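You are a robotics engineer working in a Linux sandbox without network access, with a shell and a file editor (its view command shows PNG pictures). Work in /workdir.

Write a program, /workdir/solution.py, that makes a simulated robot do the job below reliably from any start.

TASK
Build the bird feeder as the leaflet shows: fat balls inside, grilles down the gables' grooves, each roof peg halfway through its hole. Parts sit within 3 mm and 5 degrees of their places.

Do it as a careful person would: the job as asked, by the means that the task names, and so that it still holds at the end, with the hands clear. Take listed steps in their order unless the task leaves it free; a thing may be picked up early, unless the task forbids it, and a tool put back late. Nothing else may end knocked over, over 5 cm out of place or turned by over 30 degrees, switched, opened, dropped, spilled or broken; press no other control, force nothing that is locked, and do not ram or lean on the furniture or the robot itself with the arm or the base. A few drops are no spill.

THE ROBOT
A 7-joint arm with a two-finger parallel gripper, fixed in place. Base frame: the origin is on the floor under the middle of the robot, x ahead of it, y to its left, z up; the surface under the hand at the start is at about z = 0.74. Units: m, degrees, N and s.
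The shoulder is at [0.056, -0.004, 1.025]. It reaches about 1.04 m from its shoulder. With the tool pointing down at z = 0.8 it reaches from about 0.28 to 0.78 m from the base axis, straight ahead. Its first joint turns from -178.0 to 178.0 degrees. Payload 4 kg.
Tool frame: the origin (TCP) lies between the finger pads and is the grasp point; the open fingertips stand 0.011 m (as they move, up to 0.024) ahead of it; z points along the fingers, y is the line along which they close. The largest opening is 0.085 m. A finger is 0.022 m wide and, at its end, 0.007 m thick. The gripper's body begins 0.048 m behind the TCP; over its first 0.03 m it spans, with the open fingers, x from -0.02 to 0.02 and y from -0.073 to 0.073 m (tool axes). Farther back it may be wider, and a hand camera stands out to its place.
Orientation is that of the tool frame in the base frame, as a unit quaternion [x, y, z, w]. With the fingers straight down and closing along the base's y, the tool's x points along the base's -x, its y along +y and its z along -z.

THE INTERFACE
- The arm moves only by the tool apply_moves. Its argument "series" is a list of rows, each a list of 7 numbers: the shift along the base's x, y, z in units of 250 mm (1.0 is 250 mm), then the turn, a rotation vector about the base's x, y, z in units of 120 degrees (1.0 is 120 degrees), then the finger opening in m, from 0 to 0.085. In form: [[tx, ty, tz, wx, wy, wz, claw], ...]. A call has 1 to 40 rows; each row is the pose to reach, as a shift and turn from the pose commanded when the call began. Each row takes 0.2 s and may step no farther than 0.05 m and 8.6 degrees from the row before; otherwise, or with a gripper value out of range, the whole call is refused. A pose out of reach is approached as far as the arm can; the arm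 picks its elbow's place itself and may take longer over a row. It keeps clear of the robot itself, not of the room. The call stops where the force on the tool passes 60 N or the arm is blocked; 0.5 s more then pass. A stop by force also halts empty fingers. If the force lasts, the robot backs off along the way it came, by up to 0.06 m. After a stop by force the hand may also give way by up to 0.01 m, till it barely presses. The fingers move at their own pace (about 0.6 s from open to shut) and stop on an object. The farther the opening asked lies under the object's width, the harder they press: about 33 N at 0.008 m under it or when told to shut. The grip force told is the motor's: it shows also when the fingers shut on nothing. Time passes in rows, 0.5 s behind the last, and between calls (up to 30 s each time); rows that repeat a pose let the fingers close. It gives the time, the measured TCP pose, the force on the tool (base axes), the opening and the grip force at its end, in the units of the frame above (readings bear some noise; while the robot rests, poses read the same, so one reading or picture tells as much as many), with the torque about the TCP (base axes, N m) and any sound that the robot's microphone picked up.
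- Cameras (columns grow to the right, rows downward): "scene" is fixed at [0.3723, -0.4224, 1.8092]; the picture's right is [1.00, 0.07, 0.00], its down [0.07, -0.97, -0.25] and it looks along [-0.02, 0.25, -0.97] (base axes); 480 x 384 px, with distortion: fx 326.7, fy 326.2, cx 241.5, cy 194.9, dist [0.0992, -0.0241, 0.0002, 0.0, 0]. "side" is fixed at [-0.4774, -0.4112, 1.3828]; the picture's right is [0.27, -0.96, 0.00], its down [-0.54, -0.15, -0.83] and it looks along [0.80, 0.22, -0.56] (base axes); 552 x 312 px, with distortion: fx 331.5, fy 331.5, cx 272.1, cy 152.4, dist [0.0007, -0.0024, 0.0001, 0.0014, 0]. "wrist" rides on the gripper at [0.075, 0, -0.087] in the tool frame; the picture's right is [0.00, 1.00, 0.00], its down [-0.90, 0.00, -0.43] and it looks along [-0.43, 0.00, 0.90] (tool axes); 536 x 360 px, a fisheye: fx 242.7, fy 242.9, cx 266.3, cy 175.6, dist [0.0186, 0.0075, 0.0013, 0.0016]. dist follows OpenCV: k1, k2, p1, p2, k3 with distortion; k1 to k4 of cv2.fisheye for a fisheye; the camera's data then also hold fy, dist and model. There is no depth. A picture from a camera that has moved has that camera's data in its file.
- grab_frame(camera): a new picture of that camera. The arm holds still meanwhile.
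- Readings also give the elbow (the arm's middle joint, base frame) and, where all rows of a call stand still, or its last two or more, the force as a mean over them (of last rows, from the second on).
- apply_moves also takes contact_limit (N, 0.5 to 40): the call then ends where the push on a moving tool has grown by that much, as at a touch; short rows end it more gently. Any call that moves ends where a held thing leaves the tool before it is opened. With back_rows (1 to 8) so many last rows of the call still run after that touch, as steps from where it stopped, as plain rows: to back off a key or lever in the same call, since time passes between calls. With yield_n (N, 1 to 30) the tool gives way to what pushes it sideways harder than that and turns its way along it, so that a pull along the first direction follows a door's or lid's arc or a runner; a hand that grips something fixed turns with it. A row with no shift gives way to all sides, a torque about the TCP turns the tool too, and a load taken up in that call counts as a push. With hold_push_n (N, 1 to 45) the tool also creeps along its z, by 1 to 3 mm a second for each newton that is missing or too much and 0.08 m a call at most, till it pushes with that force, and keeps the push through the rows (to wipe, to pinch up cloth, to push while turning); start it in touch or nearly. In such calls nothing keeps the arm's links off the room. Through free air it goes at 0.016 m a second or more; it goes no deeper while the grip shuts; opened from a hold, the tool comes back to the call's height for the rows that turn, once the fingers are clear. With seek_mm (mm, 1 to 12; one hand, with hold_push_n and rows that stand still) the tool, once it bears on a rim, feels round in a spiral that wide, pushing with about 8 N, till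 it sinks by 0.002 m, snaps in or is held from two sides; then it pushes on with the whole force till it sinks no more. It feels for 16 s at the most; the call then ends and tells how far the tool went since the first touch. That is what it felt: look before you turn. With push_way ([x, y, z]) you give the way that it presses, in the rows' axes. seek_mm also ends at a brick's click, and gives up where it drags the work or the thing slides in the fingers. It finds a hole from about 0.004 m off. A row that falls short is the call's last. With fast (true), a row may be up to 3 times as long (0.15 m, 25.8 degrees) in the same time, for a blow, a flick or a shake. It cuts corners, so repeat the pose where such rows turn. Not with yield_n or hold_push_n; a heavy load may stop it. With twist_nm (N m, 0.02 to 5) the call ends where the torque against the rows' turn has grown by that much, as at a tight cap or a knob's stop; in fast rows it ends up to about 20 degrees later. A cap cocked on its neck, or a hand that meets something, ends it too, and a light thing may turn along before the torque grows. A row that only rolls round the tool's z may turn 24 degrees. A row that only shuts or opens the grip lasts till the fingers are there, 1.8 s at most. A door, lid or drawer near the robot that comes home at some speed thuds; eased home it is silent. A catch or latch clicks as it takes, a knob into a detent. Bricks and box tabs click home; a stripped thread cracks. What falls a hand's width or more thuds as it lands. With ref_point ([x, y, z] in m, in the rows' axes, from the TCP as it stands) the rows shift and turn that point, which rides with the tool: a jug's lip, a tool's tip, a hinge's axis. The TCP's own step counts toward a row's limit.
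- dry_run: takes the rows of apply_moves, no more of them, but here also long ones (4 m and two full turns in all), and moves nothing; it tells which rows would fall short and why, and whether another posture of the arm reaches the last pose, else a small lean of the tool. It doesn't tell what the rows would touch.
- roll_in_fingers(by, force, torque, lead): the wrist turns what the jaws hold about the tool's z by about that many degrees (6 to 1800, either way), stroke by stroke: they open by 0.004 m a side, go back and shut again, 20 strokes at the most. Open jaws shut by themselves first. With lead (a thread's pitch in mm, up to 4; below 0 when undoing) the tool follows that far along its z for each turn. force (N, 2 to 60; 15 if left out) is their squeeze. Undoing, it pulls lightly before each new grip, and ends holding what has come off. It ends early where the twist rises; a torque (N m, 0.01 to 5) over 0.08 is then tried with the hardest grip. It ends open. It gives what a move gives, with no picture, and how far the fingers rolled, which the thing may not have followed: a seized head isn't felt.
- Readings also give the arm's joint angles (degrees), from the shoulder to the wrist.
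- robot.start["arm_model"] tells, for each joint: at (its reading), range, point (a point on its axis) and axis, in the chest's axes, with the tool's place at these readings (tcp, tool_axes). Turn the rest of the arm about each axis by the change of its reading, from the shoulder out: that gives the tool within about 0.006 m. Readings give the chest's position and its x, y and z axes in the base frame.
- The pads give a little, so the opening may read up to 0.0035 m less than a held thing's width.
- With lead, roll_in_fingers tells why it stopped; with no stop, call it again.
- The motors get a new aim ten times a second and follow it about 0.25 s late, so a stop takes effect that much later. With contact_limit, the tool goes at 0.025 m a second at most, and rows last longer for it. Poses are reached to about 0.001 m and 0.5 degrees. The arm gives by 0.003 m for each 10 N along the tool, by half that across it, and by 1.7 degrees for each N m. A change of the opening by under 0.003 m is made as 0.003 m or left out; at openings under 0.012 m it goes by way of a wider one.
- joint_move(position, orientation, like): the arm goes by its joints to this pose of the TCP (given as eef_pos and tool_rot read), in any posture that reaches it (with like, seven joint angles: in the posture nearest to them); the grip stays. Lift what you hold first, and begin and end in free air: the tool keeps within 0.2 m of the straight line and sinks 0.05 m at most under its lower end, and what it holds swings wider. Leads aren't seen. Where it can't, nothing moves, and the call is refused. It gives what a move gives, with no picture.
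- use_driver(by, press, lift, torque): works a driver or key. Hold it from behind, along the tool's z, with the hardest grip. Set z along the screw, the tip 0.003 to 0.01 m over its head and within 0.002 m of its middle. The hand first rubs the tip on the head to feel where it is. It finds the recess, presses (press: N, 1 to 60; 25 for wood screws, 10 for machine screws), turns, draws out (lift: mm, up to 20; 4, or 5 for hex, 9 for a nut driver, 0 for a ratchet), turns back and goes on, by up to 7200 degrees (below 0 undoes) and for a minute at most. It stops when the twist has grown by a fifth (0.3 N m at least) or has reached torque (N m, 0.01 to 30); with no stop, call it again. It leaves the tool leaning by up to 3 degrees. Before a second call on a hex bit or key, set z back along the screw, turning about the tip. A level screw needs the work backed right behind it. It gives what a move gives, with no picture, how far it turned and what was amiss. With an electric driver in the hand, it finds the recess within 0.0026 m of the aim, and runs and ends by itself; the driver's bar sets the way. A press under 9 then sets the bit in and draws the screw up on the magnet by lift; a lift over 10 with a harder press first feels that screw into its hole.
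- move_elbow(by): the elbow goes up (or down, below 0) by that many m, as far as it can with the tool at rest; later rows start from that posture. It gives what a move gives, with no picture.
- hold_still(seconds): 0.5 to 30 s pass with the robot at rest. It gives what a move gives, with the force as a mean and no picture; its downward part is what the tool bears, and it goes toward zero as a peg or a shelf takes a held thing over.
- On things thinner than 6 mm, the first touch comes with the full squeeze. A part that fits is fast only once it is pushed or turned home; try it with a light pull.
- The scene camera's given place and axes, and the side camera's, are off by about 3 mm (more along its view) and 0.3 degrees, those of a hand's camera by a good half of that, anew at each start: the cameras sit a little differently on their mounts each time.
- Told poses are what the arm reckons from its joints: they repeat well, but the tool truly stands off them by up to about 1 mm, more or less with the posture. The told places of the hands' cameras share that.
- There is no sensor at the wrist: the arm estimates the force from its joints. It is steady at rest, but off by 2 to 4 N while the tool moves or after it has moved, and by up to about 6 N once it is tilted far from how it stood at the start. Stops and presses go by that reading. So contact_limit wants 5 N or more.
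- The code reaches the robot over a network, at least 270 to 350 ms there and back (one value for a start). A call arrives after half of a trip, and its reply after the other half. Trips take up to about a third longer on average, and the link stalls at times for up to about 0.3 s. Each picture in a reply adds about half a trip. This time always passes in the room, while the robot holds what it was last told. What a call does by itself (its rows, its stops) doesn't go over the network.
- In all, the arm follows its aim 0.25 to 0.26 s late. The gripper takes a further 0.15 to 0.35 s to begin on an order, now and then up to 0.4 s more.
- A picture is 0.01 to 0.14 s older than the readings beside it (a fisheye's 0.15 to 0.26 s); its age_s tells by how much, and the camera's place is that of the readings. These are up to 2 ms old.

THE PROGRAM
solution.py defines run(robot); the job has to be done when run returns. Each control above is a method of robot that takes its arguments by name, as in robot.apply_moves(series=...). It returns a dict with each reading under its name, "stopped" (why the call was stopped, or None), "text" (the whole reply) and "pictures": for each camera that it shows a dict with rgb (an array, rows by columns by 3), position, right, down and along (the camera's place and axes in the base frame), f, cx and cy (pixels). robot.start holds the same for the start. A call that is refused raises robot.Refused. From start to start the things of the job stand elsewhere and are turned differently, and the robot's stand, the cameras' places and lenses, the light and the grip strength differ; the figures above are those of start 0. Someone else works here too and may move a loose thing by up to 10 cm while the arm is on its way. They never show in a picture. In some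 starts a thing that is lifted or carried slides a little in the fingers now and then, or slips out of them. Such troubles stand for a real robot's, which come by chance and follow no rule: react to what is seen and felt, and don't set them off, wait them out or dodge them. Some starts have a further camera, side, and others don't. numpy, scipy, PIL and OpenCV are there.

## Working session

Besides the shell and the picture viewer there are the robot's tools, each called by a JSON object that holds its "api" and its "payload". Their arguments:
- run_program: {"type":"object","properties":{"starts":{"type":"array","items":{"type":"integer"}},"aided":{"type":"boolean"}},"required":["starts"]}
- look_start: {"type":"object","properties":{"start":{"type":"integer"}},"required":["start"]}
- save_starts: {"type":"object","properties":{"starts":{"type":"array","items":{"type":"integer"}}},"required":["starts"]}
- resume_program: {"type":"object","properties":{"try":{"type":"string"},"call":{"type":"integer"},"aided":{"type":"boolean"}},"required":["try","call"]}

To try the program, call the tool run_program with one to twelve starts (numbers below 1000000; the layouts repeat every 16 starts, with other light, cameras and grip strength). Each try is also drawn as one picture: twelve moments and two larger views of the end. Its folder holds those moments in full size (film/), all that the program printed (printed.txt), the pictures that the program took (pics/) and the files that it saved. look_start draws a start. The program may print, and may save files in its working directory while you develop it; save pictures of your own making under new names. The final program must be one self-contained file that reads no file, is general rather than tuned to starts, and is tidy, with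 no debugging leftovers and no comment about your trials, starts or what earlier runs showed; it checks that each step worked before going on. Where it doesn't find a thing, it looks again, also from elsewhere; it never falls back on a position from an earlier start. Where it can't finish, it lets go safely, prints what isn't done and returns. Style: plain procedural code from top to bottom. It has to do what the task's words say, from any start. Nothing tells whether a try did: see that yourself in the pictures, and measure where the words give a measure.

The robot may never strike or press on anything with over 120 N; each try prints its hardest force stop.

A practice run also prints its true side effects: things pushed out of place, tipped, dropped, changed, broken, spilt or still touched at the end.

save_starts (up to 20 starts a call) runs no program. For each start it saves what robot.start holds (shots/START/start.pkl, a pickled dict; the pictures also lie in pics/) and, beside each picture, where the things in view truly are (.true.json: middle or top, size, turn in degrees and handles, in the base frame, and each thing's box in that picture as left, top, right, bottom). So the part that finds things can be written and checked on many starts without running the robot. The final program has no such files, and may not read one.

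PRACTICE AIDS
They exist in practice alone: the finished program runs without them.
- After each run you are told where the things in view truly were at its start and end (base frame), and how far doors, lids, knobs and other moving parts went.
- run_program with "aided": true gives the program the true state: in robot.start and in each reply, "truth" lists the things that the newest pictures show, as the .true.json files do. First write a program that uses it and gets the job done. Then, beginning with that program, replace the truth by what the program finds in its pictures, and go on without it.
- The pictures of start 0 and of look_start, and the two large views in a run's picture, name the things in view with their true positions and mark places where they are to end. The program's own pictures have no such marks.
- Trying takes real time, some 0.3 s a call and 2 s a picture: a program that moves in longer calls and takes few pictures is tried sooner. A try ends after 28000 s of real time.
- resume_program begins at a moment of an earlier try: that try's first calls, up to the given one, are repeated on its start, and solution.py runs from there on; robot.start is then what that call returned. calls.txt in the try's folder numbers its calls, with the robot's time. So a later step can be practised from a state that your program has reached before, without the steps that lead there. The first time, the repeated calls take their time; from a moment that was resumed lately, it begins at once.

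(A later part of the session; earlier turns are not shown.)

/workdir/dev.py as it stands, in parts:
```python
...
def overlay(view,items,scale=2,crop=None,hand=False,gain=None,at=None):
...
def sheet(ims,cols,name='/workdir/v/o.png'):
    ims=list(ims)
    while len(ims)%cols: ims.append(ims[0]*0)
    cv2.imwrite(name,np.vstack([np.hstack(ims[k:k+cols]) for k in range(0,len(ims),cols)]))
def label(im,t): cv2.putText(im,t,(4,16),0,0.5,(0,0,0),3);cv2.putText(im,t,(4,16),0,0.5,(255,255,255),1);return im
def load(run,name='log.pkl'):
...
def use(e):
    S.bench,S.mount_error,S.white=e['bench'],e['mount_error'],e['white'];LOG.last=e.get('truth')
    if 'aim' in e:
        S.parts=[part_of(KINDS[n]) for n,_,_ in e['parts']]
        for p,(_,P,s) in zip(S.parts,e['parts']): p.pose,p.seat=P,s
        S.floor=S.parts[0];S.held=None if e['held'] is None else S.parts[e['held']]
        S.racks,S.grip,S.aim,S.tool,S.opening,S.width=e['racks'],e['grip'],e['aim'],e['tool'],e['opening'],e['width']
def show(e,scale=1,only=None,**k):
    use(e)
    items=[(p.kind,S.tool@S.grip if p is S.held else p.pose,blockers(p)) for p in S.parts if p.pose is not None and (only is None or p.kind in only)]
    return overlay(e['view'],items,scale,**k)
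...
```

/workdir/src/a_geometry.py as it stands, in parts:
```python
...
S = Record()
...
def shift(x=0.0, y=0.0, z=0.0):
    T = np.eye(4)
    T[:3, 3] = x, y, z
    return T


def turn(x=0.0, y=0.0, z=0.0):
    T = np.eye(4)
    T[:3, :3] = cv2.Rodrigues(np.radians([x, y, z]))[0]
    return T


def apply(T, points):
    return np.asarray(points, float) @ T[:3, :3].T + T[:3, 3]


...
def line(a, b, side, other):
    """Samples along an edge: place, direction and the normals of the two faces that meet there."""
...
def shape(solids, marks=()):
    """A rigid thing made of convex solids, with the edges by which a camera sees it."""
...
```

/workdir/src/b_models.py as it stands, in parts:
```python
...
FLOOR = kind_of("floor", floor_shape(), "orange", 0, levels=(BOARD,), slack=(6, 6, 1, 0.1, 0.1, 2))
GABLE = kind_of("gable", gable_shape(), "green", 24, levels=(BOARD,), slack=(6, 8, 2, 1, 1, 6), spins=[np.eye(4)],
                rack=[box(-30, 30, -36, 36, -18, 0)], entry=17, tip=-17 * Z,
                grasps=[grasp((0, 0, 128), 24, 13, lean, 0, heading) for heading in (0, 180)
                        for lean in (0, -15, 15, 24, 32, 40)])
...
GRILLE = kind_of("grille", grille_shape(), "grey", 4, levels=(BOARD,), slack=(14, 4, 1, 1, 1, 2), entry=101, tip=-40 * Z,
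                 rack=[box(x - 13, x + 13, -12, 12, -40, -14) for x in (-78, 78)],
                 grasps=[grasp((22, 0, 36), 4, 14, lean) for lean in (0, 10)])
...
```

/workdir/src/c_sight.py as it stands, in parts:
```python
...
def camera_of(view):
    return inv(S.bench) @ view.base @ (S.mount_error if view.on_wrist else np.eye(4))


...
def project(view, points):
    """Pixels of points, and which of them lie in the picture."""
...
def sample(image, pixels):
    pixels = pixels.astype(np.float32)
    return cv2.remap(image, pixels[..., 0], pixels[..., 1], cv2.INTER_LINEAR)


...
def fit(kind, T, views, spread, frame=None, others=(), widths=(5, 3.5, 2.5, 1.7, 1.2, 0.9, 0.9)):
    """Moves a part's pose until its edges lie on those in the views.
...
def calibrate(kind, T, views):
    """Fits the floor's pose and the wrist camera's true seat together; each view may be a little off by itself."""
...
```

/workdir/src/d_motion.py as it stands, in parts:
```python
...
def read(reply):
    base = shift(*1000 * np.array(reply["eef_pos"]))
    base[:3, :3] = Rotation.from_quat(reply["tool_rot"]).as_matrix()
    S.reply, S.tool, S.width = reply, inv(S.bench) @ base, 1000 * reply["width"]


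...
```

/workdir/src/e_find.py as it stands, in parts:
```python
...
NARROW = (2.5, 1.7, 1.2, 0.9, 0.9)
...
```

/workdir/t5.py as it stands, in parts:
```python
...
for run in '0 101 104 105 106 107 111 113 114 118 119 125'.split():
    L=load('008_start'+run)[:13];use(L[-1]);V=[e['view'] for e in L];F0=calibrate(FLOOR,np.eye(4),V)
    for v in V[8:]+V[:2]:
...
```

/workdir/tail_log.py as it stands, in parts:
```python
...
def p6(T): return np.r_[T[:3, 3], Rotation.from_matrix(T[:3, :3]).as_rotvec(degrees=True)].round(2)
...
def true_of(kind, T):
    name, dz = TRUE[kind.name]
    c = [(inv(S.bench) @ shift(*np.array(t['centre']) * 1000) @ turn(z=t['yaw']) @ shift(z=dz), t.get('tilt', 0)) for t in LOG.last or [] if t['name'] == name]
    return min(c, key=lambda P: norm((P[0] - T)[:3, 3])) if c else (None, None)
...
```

```bash
cd /workdir; cat > lg.sh <<'E'
#!/bin/bash
# lg.sh RUN [extra patterns to drop]
grep -v "candidate\| found\| site\|\]  gable \[\|lined\|last look\|gripped${2:+\\|$2}" $(ls -d /workdir/runs/$1 | tail -1)/log.txt | sed 's/\] vs truth/] vt/; s/ yaw [-0-9]* tilt [0-9]*$//' | cut -c1-160
E
chmod +x lg.sh; ./lg.sh '012*' 'grip \|located'
```

```text
[130/0] ===== fat ball [-52. 0. 21.] call 130 real 143 cpu 0 clock 261.0
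[134/2] plan 18.7 [270. -0. 0.] 65
[149/5] put 1 -1.03 [0.17 0.26 -1.03] [0.05 0.14 0.25] [-1.4, -0.6, 1.4] True
[153/6] FITTED fat ball [0.4 0.] 0.56 [-51.7 0.28 21. -0.01 -0.  0.39] TRUE [-53.2 2.4 21.] yaw -17 tilt 19 floor [-0.9 2.1 0.]
[153/6] ===== fat ball [52. 0. 21.] call 153 real 173 cpu 2 clock 307.3
[157/8] plan 18.7 [270. -0. 0.] 65
[172/11] put 1 -1.98 [-0.96 0.15 -1.99] [-0.21 0.1 0.14] [0.5, 0.0, 1.7] True
[176/12] FITTED fat ball [1.1 0.] 0.5 [51.62 0.07 19.94 -0.01 -0.01 0.41] TRUE [51.5 1.8 21.] yaw 136 tilt 19 floor [-0.9 2.1 0.]
[176/12] ===== perch [0. 66. 17.] call 176 real 204 cpu 4 clock 355.9
[180/14] plan 3.7 [359.65 0.01 0.] 26
[198/17] put 1 -0.78 [-0.22 0.7 -0.78] [-0.2 0.22 0.26] [-0.9, -0.1, 0.9] True
[202/18] FITTED perch [0.9 1.3] 0.71 [-0.12 65.9 16.16 2.05 -0. 179.92] TRUE [-1.2 67.8 17.] yaw -0 tilt 0 floor [-0.9 2.1 0.]
[202/18] ===== perch [0. -66. 17.] call 202 real 237 cpu 5 clock 401.0
[206/20] plan 3.8 [359.64 -0.46 -0.] 26
[225/23] put 1 -1.13 [0.17 -0.26 -1.13] [-0.06 0.26 -0.05] [-0.4, 1.0, 0.5] True
[229/24] FITTED perch [1.1 1.4] 0.69 [0.28 -65.87 15.92 -2.1 -0.02 -179.75] TRUE [-2. -63.7 17.] yaw -0 tilt 0 floor [-0.9 2.1 0.]
[229/24] ===== sunflower seed cup [-132. 0. 11.] call 229 real 269 cpu 6 clock 448.5
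[243/31] plan 29.5 [215.95 26.12 0.22] 56
[256/34] put 1 1.15 [1. -0.62 1.16] [-0.1 -0.08 -0.2] [-2.3, -0.7, -0.3] True
[260/35] FITTED sunflower seed cup [3.2 2.] 0.3 [-134.99 0.66 10.06 0.39 1.93 0.4] TRUE [-133.8 2.9 5.] yaw -176 tilt 0 floor [-0.9 2.1 0.]
[260/35] ===== peanut cup [132. 0. 11.] call 260 real 318 cpu 13 clock 515.2
[264/37] plan 29.1 [312.44 26.02 -2.1] 56
[278/40] put 1 -4.5 [-0.3 -0.62 -4.51] [-0.11 -0.08 -0.1] [-1.7, -0.1, -0.5] False
[282/41] FITTED peanut cup [5.6 2.3] 0.55 [132.4 0.41 5.41 2.21 -0.61 0.47] TRUE [131.4 2. 5.] yaw 28 tilt 0 floor [-0.9 2.1 0.]
[282/41] ===== grille [0. 31. 40.] call 282 real 355 cpu 15 clock 562.6
[287/43] plan 3.7 [359.42 -0.11 -0.32] 20
[306/46] put 1 0.23 [-0.24 0.51 0.32] [0.08 -0.24 0.23] [-0.2, 0.0, -0.4] True
[310/47] FITTED grille [0.4 0.7] 0.77 [0.11 31.24 40.3  0.99 0.51 -179.87] TRUE [-0.7 33.2 40.] yaw -0 tilt 0 floor [-0.9 2.1 0.]
[310/47] ===== grille [0. -31. 40.] call 310 real 415 cpu 16 clock 619.9
[314/49] plan 3.9 [359.45 -0.65 -0.45] 20
[331/52] put 1 98.72 [-1.34 0.07 98.56] [0.05 0.41 0.19] [-0.3, 0.3, 0.1] True
[339/52] put 2 49.62 [6.59 0.39 49.57] [-0.18 0.14 0.08] [-1.6, -0.6, 0.7] True
[346/52] put 3 40.62 [1.91 -0.51 40.44] [0.21 0.47 -0.28] [-1.7, -2.4, 1.1] True
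[355/52] put 4 40.52 [1.6 0.47 40.49] [0.28 0.07 -0.07] [-2.6, -0.9, 1.1] True
[364/53] put 5 71.9 [-1.43 0. 71.82] [0.1 0.46 0.02] [0.7, 0.9, 1.1] True
[370/53] put 6 71.3 [-1.44 -0.08 71.22] [0.2 0.42 0.05] [1.9, 2.4, 0.2] True
[375/53] put 7 69.4 [-2.06 0.78 69.32] [0.1 0.46 0.02] [2.5, 2.4, 0.4] True
[383/53] put 8 63.4 [-2.41 0.4 63.25] [0.36 0.87 0.16] [1.8, 2.8, 2.0] True
[391/54] put 9 33.61 [-1.25 0.29 33.45] [0.17 0.63 0.23] [2.8, 3.0, 0.4] True
[398/54] put 10 31.31 [-1.93 0.54 31.25] [0.01 0.25 0.26] [0.9, 2.2, 1.6] True
[406/54] put 11 85.41 [0.66 -0.47 85.3] [0.25 0.43 0.21] [0.4, 0.8, 2.8] True
[415/54] put 12 31.11 [-2.22 0.81 30.91] [0.45 0.79 0.09] [1.6, 2.2, 0.7] True
[424/55] put 13 85.24 [-1.07 -1.45 85.1] [0.11 0.52 -0.26] [0.9, 1.2, 1.8] True
[431/55] put 14 29.44 [-1.87 0.18 29.18] [0.38 1.03 0.17] [2.3, 2.8, -0.4] True
[440/55] put 15 37.74 [-1.39 1.42 37.66] [0.46 0.27 0.24] [1.7, 1.9, -1.1] True
[447/55] put 16 85.34 [-0.02 -1.02 85.24] [0.27 0.35 0.15] [1.2, 0.8, 1.5] True
[456/56] put 17 40.69 [-0.77 0.64 40.62] [0.39 0.24 0.14] [2.1, 2.4, 0.3] True
[464/56] put 18 86.19 [-1.15 -0.12 86.01] [0.29 0.67 0.4] [-0.9, 1.2, 1.8] True
[469/56] put 19 32.09 [-0.84 -0.72 31.92] [0.45 0.66 0.08] [3.9, 3.1, 1.1] True
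[477/56] put 20 40.69 [-1.45 1.05 40.51] [0.25 0.69 0.26] [1.2, 2.9, 4.2] True
[482/57] put 21 55.86 [-1.69 -0.41 55.59] [0.28 0.87 -0.06] [1.3, 0.7, 3.0] True
[487/57] put 22 55.66 [0.41 0.13 55.5] [0.34 0.5 0.08] [1.3, 1.3, 3.1] True
[492/57] put 23 55.76 [-1.84 0.58 55.48] [0.5 0.88 0.07] [0.7, 0.8, 2.9] True
[500/57] put 24 55.96 [-0.32 -0.31 55.85] [0.41 0.32 -0.42] [0.9, 1.3, 1.4] True
[506/58] put 25 55.33 [-0.13 0.97 55.11] [0.17 0.7 0.29] [0.7, 1.6, 1.8] True
[509/58] put 26 100.23 [-1.71 -0.17 100.08] [0.25 0.44 -0.03] [1.4, 0.9, 1.7] True
[517/58] put 27 54.83 [0.49 -0.03 54.58] [0.28 0.77 -0.11] [0.2, 1.2, 2.5] True
[521/58] put 28 56.23 [-0.78 0.77 56.08] [0.53 0.44 0.01] [1.7, 1.8, 0.0] True
[522/58] Traceback (most recent call last):
 File "solution.py", line 1207, in run
 try: real_run(Spy(robot))
   ~~~~~~~~^^^^^^^^^^^^
 File "solution.py", line 1159, in run
 if fit_one(kind, seat):
  ~~~~~~~^^^^^^^^^^^^
 File "solution.py", line 1136, in fit_one
 put(part, seat)
 ~~~^^^^^^^^^^^^
 File "solution.py", line 1094, in put
 raise Trouble(f"the {kind.name} doesn't go in")
<run_path>.Trouble: the grille doesn't go in

[522/58] END real 861 cpu 19 clock 1057.9
```

```bash
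cd /workdir; sed -n '/===== grille/,$p' runs/012_start0/log.txt | grep -v 'put [1-9][0-9]\|put [5-9]\|lined' | cut -c1-150 | head -48; cat > t1.py <<'E'
exec(open('dev.py').read())
L=load('012_start0');ims=[]
for i in (45,51,52,54): ims.append(label(show(L[i],2.0,only=[GABLE,GRILLE],crop=(760,640),at=(0,-31 if i>46 else 31,90)),str(i+1)))
sheet(ims,2)
E
python t1.py
```

```text
[282/41] ===== grille [0. 31. 40.] call 282 real 355 cpu 15 clock 562.6
[287/43] located grille [-275.55 -33.13 15.29 -0.32 0.11 -0.58] 0.64 0.64 vs truth [-0.1 -1.5 -0.7] yaw -0 tilt 0
[287/43] plan 3.7 [359.42 -0.11 -0.32] 20
[289/44] last look [0.68 0. 0.31 -0. -0.03 0.05] 0.8 vs truth [0.6 -1.5 -0.4] yaw -0 tilt 0
[292/44] gripped 4.0 28.9 [-0.07 0.09 -0.31 -0.32 0.08 -0.23]
[295/45] grip [0.37 -0.72 0.35 0.03 0.42 0.42] 0.51 [-3.07 -0.7 4.01 -0.38 7.61 0.63] 0.6 vs truth [0.4 -1.6 -0.6] yaw -180 tilt 0
[295/45] site [2.75 -0.28 -0.06 -0. -0. 0.19] 0.49
[295/45]  gable [0.42 -0.15 0.23 0. -0.02 0.04] 0.55
[295/45]  gable [0.09 0.09 0.01 -0. 0. 0.03] 0.35
[297/46] grip [-0.31 -0.94 -0.07 0.05 -0.53 0.53] 0.66 [0.42 -1.02 2.64 0.05 1.89 0.64] 0.67 vs truth [0.7 -1.1 -0.8] yaw 180 tilt 0
[297/46] site [0.21 0.2 -0.03 0. -0. 0.04] 0.48
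[297/46]  gable [0.23 0.17 -0.17 0. 0.09 0.1] 0.62
[297/46]  gable [0.03 -0.1 0.01 0. -0. 0.02] 0.26
[306/46] put 1 0.23 [-0.24 0.51 0.32] [0.08 -0.24 0.23] [-0.2, 0.0, -0.4] True
[310/47] site [-0.36 -0.32 0.03 -0. -0. -0.11] 0.43
[310/47]  gable [0.35 -0.12 0.38 0.01 0.02 -0.09] 0.56
[310/47]  gable [0.34 0.15 0.15 0. 0.04 -0.14] 0.39
[310/47] FITTED grille [0.4 0.7] 0.77 [0.11 31.24 40.3  0.99 0.51 -179.87] TRUE [-0.7 33.2 40.] yaw -0 tilt 0 floor [-0.9 2.1 0.]
[310/47] ===== grille [0. -31. 40.] call 310 real 415 cpu 16 clock 619.9
[314/49] located grille [-267.74 -88.54 15.08 -0.45 0.65 -0.55] 0.65 0.6 vs truth [7.3 -2.4 -0.9] yaw -0 tilt 0
[314/49] plan 3.9 [359.45 -0.65 -0.45] 20
[317/50] last look [-0.29 -0.26 -0.19 0.01 0.02 0.] 0.76 vs truth [7. -2.7 -1.1] yaw -0 tilt 0
[320/50] gripped 4.0 28.7 [-0.36 -0.16 0.4 -0.39 -0.09 -0.38]
[323/51] grip [1. -0.78 0.41 -0.04 0.7 0.46] 0.64 [0.58 -0.73 4.61 -0.26 10.36 0.53] 0.65 vs truth [6.5 -1.9 -1.9] yaw -179 tilt 1
[323/51] site [0.94 -0.74 -0.03 0. -0. -0.12] 0.49
[323/51]  gable [0.02 0.11 0.02 -0. -0.05 0.05] 0.5
[323/51]  gable [-0.18 0.66 0. -0. -0.01 -0.02] 0.17
[325/52] grip [0.52 -0.91 0.37 0.05 0.47 0.49] 0.64 [2.87 -0.77 4.08 -0.11 -2.35 0.6] 0.72 vs truth [6.6 -2. -1.8] yaw 180 tilt 1
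[325/52] site [0.09 0.28 -0.03 -0. -0. 0.07] 0.51
[325/52]  gable [-0.02 -0.13 -0.18 -0. -0.05 0.08] 0.55
[325/52]  gable [-0.27 0.86 0. -0. -0.01 0.01] 0.2
[331/52] put 1 98.72 [-1.34 0.07 98.56] [0.05 0.41 0.19] [-0.3, 0.3, 0.1] True
[339/52] put 2 49.62 [6.59 0.39 49.57] [-0.18 0.14 0.08] [-1.6, -0.6, 0.7] True
[346/52] put 3 40.62 [1.91 -0.51 40.44] [0.21 0.47 -0.28] [-1.7, -2.4, 1.1] True
[355/52] put 4 40.52 [1.6 0.47 40.49] [0.28 0.07 -0.07] [-2.6, -0.9, 1.1] True
[357/53] grip [0.78 -1.39 0.28 0.14 0.67 -0.09] 0.14 [29.63 0.29 -15.74 -0.24 34.01 -0.05] 0.34 vs truth [31.3 -2.3 -8.2] yaw -179 tilt 49
[357/53] site [-0.49 0.16 -0.03 -0. -0. 0.06] 0.48
[357/53]  gable [-0.53 0.3 -0.07 -0.01 -0.05 -0.01] 0.54
[357/53]  gable [-0.2 0.65 0. -0. -0.01 0.01] 0.16
[385/54] grip [2.07 0.2 -2.25 -0.35 1.36 0.29] 0.47 [5.7 -0.52 -1.58 -0.04 18.27 0.68] 0.58 vs truth [1.1 0.1 5.6] yaw -179 tilt 29
[385/54] site [-0.31 1.66 -0.1 0. 0. 0.12] 0.44
[385/54]  gable [-0.3 0.21 -0.06 -0.01 -0.06 -0.29] 0.5
[385/54]  gable [0.36 0.07 0.44 0.01 0.08 -0.06] 0.4
[417/55] grip [-0.06 -0.08 0.03 0.09 -0.05 -0.17] 0.56 [-5.27 -0.49 -3.02 0.1 5.45 0.08] 0.64 vs truth [-2.3 0.2 3.1] yaw -180 tilt 11
[417/55] site [0.41 0.46 0.04 -0. -0. 0.19] 0.49
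[417/55]  gable [-0.98 0.63 0.65 -0.02 -0.1 0.18] 0.48
[417/55]  gable [0.24 -0.34 0.23 0.02 0.07 0.09] 0.52
[449/56] grip [-0.06 -0.24 0.21 0.13 0.33 -0.28] 0.57 [-5.15 -0.6 -2.51 0.25 5.49 -0.17] 0.67 vs truth [-2.4 -0.1 2.9] yaw 180 tilt 11
```

View /workdir/v/o.png

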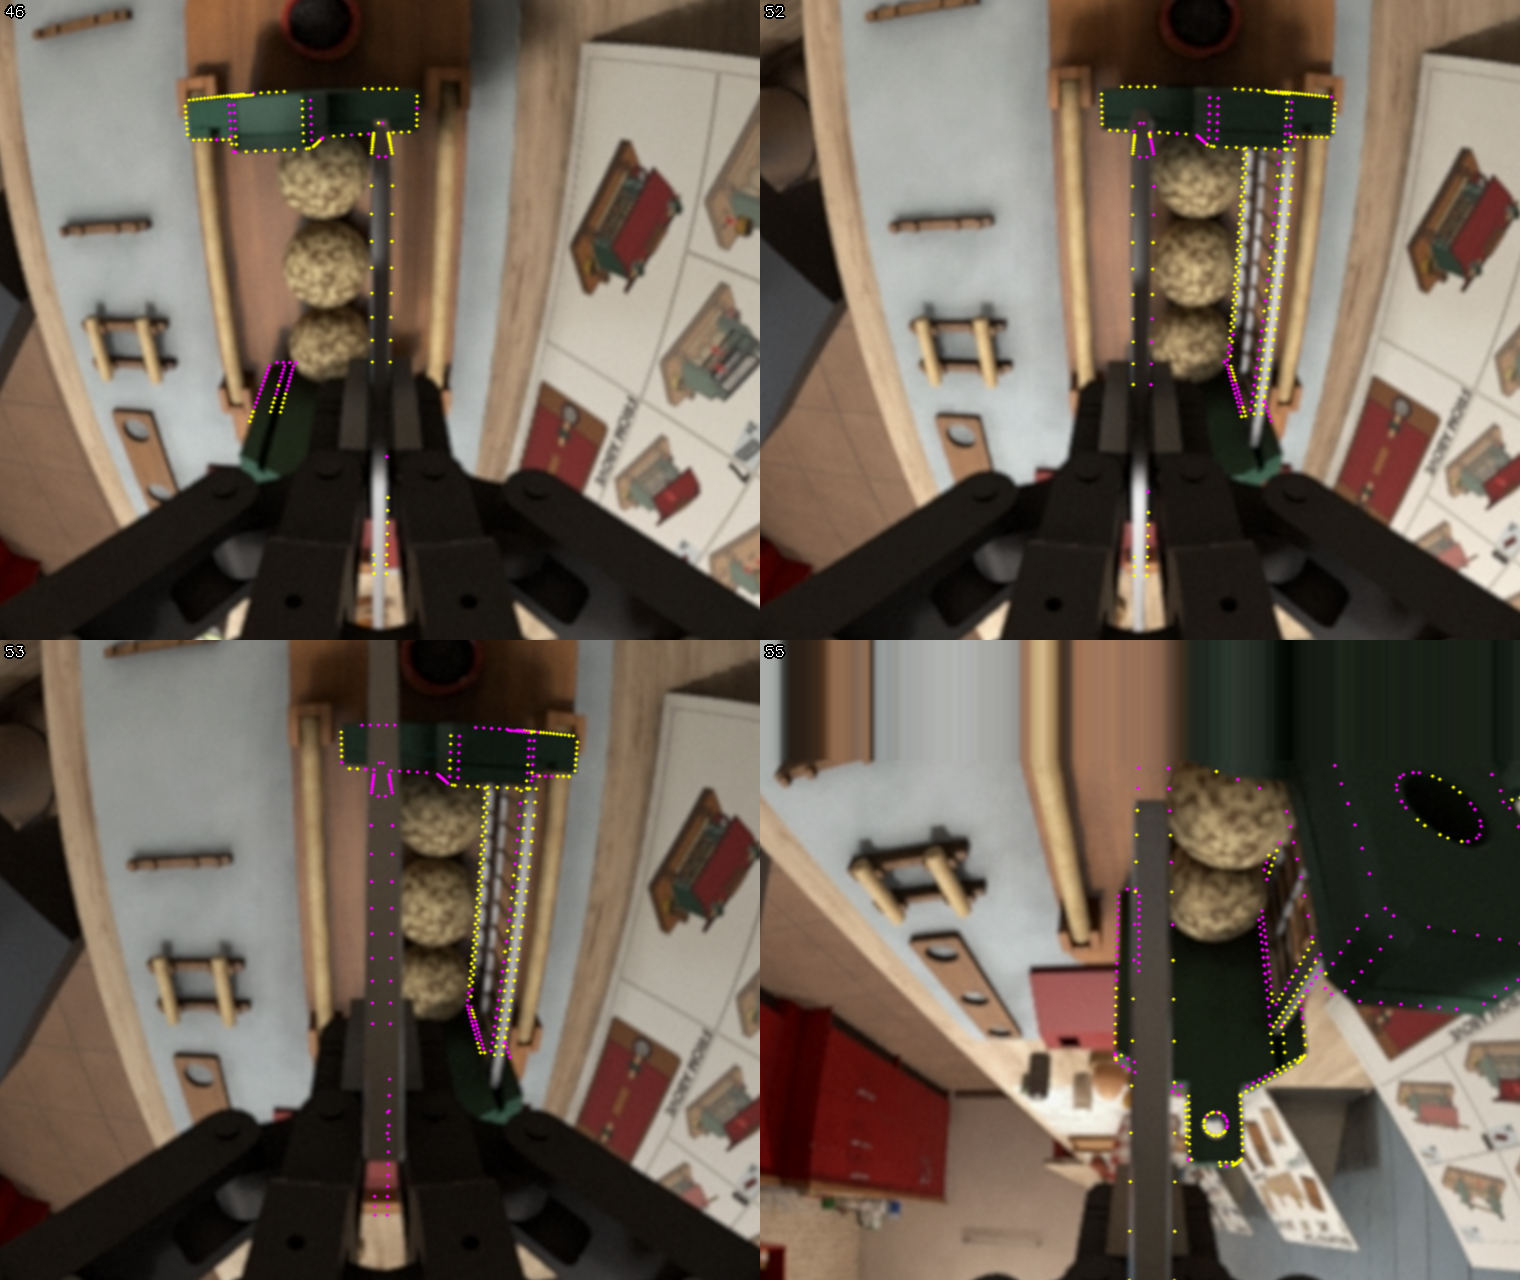

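```bash
cd /workdir; cat > t1.py <<'E'
exec(open('dev.py').read())
L=load('012_start0');ims=[]
for i in (47,48):
    use(L[i]);P=true_of(GRILLE,shift(-274,-90,16))[0];P=shift(-274.8,-88.5,15.3)@turn(z=-.55)
    ims.append(overlay(L[i]['view'],[(GRILLE,P)],2.6,crop=(760,600),gain=1.3))
v=L[48]['view'];u,w=np.meshgrid(np.arange(-95,95,.125),np.arange(46,-46,-.25));px=project(v,apply(P,np.c_[u.ravel(),0*u.ravel(),w.ravel()]))[0].reshape(*u.shape,2)
r=np.clip(sample(v.lens['rgb'].astype(np.float32),px)[...,::-1]*1.3,0,255).astype(np.uint8)
for x in range(-90,91,10): cv2.putText(r,str(x),(int((x+95)*8)-8,14),0,.4,(0,255,255));cv2.line(r,(int((x+95)*8),16),(int((x+95)*8),24),(0,255,255))
cv2.imwrite('v/o.png',np.vstack([np.hstack(ims),r]))
E
python t1.py
```

```text
(no output)
```

View /workdir/v/o.png

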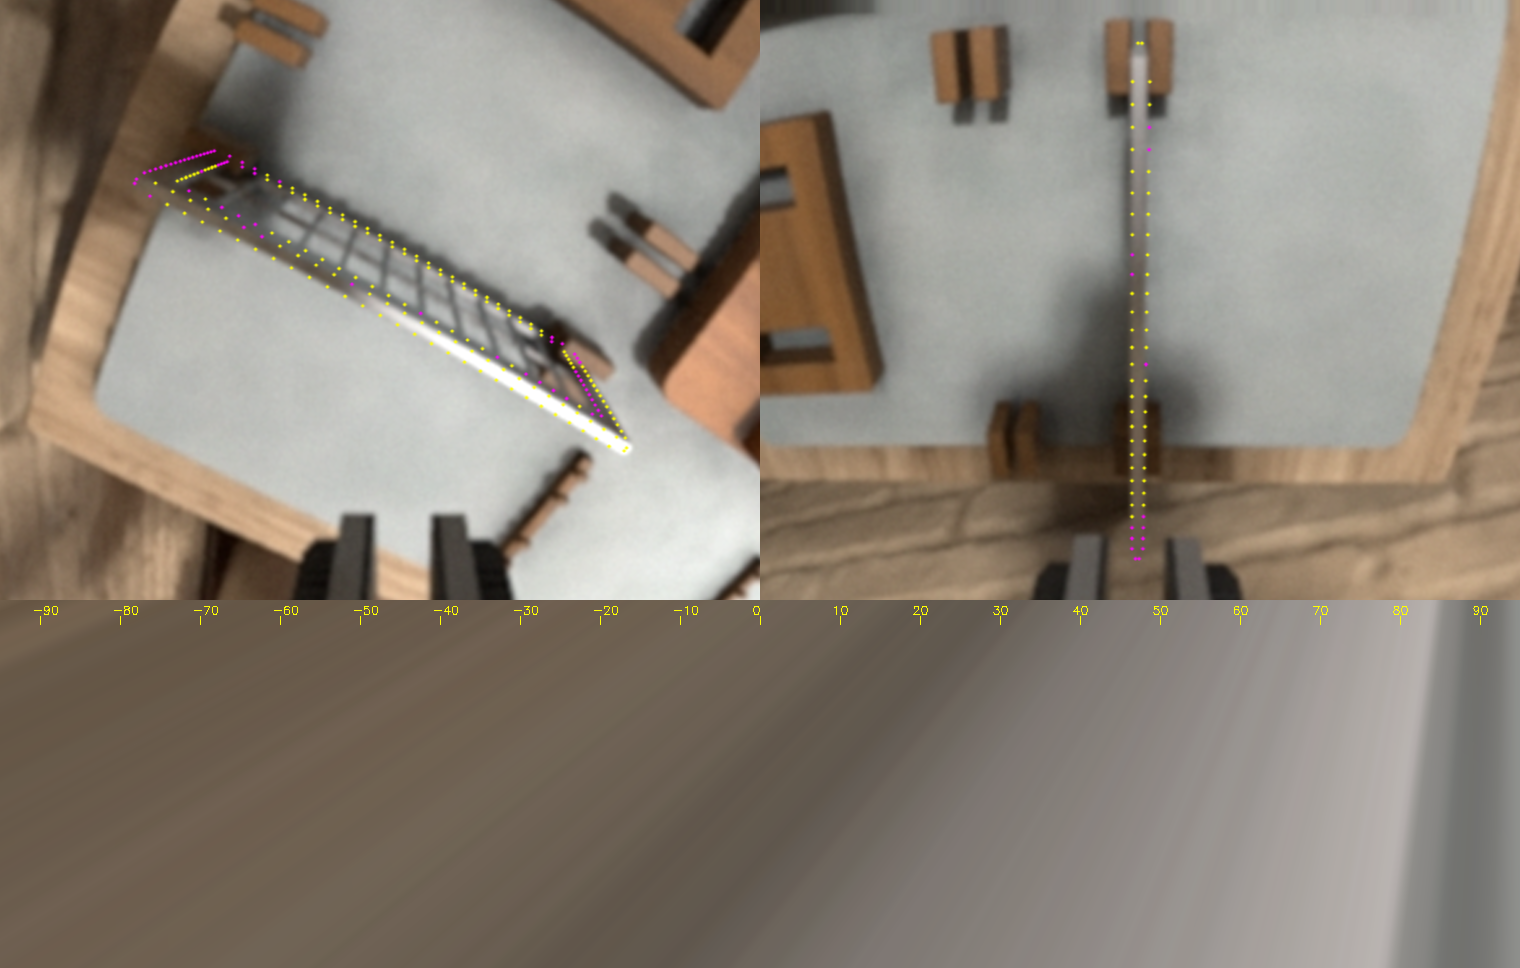

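```bash
cd /workdir; cat > t1.py <<'E'
exec(open('dev.py').read())
rows=[]
for run in ('104','114','119'):
    L=load('008_start'+run)[:13];use(L[-1]);V=[e['view'] for e in L];F=calibrate(FLOOR,np.eye(4),V)
    P=F@shift(-274,-90,16);P,s=fit(GRILLE,P,V[:5],(1,1,1,.3,.3,.5),widths=NARROW)
    v=max([v for v in V if project(v,apply(P,GRILLE.shape.points))[1].all()],key=lambda v:abs((camera_of(v)-P)[1,3])/norm((camera_of(v)-P)[:3,3])**2)
    print(p6(inv(F)@P),s,camera_of(v)[:3,3])
    u,w=np.meshgrid(np.arange(-95,95,.125),np.arange(46,-46,-1/3));px=project(v,apply(P,np.c_[u.ravel(),0*u.ravel(),w.ravel()]))[0].reshape(*u.shape,2)
    f=sample(v.lens['rgb'].astype(np.float32),px);r=np.clip(f[...,::-1]*170/S.white.mean(),0,255).astype(np.uint8)
    p=f[70:200].mean((0,2));p=p-cv2.GaussianBlur(p[None],(0,0),30)[0];k=[i for i in range(30,len(p)-30) if p[i]==p[i-30:i+30].min()];print(np.round(np.array(k)/8-95,1))
    for x in range(-90,91,10): cv2.putText(r,str(x),(int((x+95)*8)-8,14),0,.4,(0,255,255));cv2.line(r,(int((x+95)*8),16),(int((x+95)*8),24),(0,255,255))
    rows.append(r)
sheet(rows,1)
E
python t1.py
```

```text
[-274.21  -90.4    15.95   -0.18    0.      0.06] 0.6316091715807481 [-269.82 -166.71  278.76]
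[-86.  -75.9 -66.5 -52.6 -44.8 -34.8 -26.5 -21.1  -7.4   6.9  13.6  20.9  33.9  48.4  61.1  77.2  85.4]
[-273.52  -90.5    15.96   -0.18   -0.04    0.06] 0.7010610200420663 [-268.83 -165.27  282.42]
[-86.1 -73.4 -66.9 -60.9 -52.5 -48.1 -35.  -24.  -16.5 -10.2  -3.    6.5  19.1  24.6  33.1  37.   52.   60.1  66.1  76.8  85. ]
[-273.38  -90.06   15.84   -0.05   -0.02   -0.15] 0.6405956171707149 [-269.8  -167.62  276.83]
[-84.2 -73.  -66.2 -59.5 -52.5 -47.6 -38.2 -31.  -20.9 -13.4  -7.1   6.8  13.8  20.8  34.2  48.8  64.1  76.8  83.8]
```

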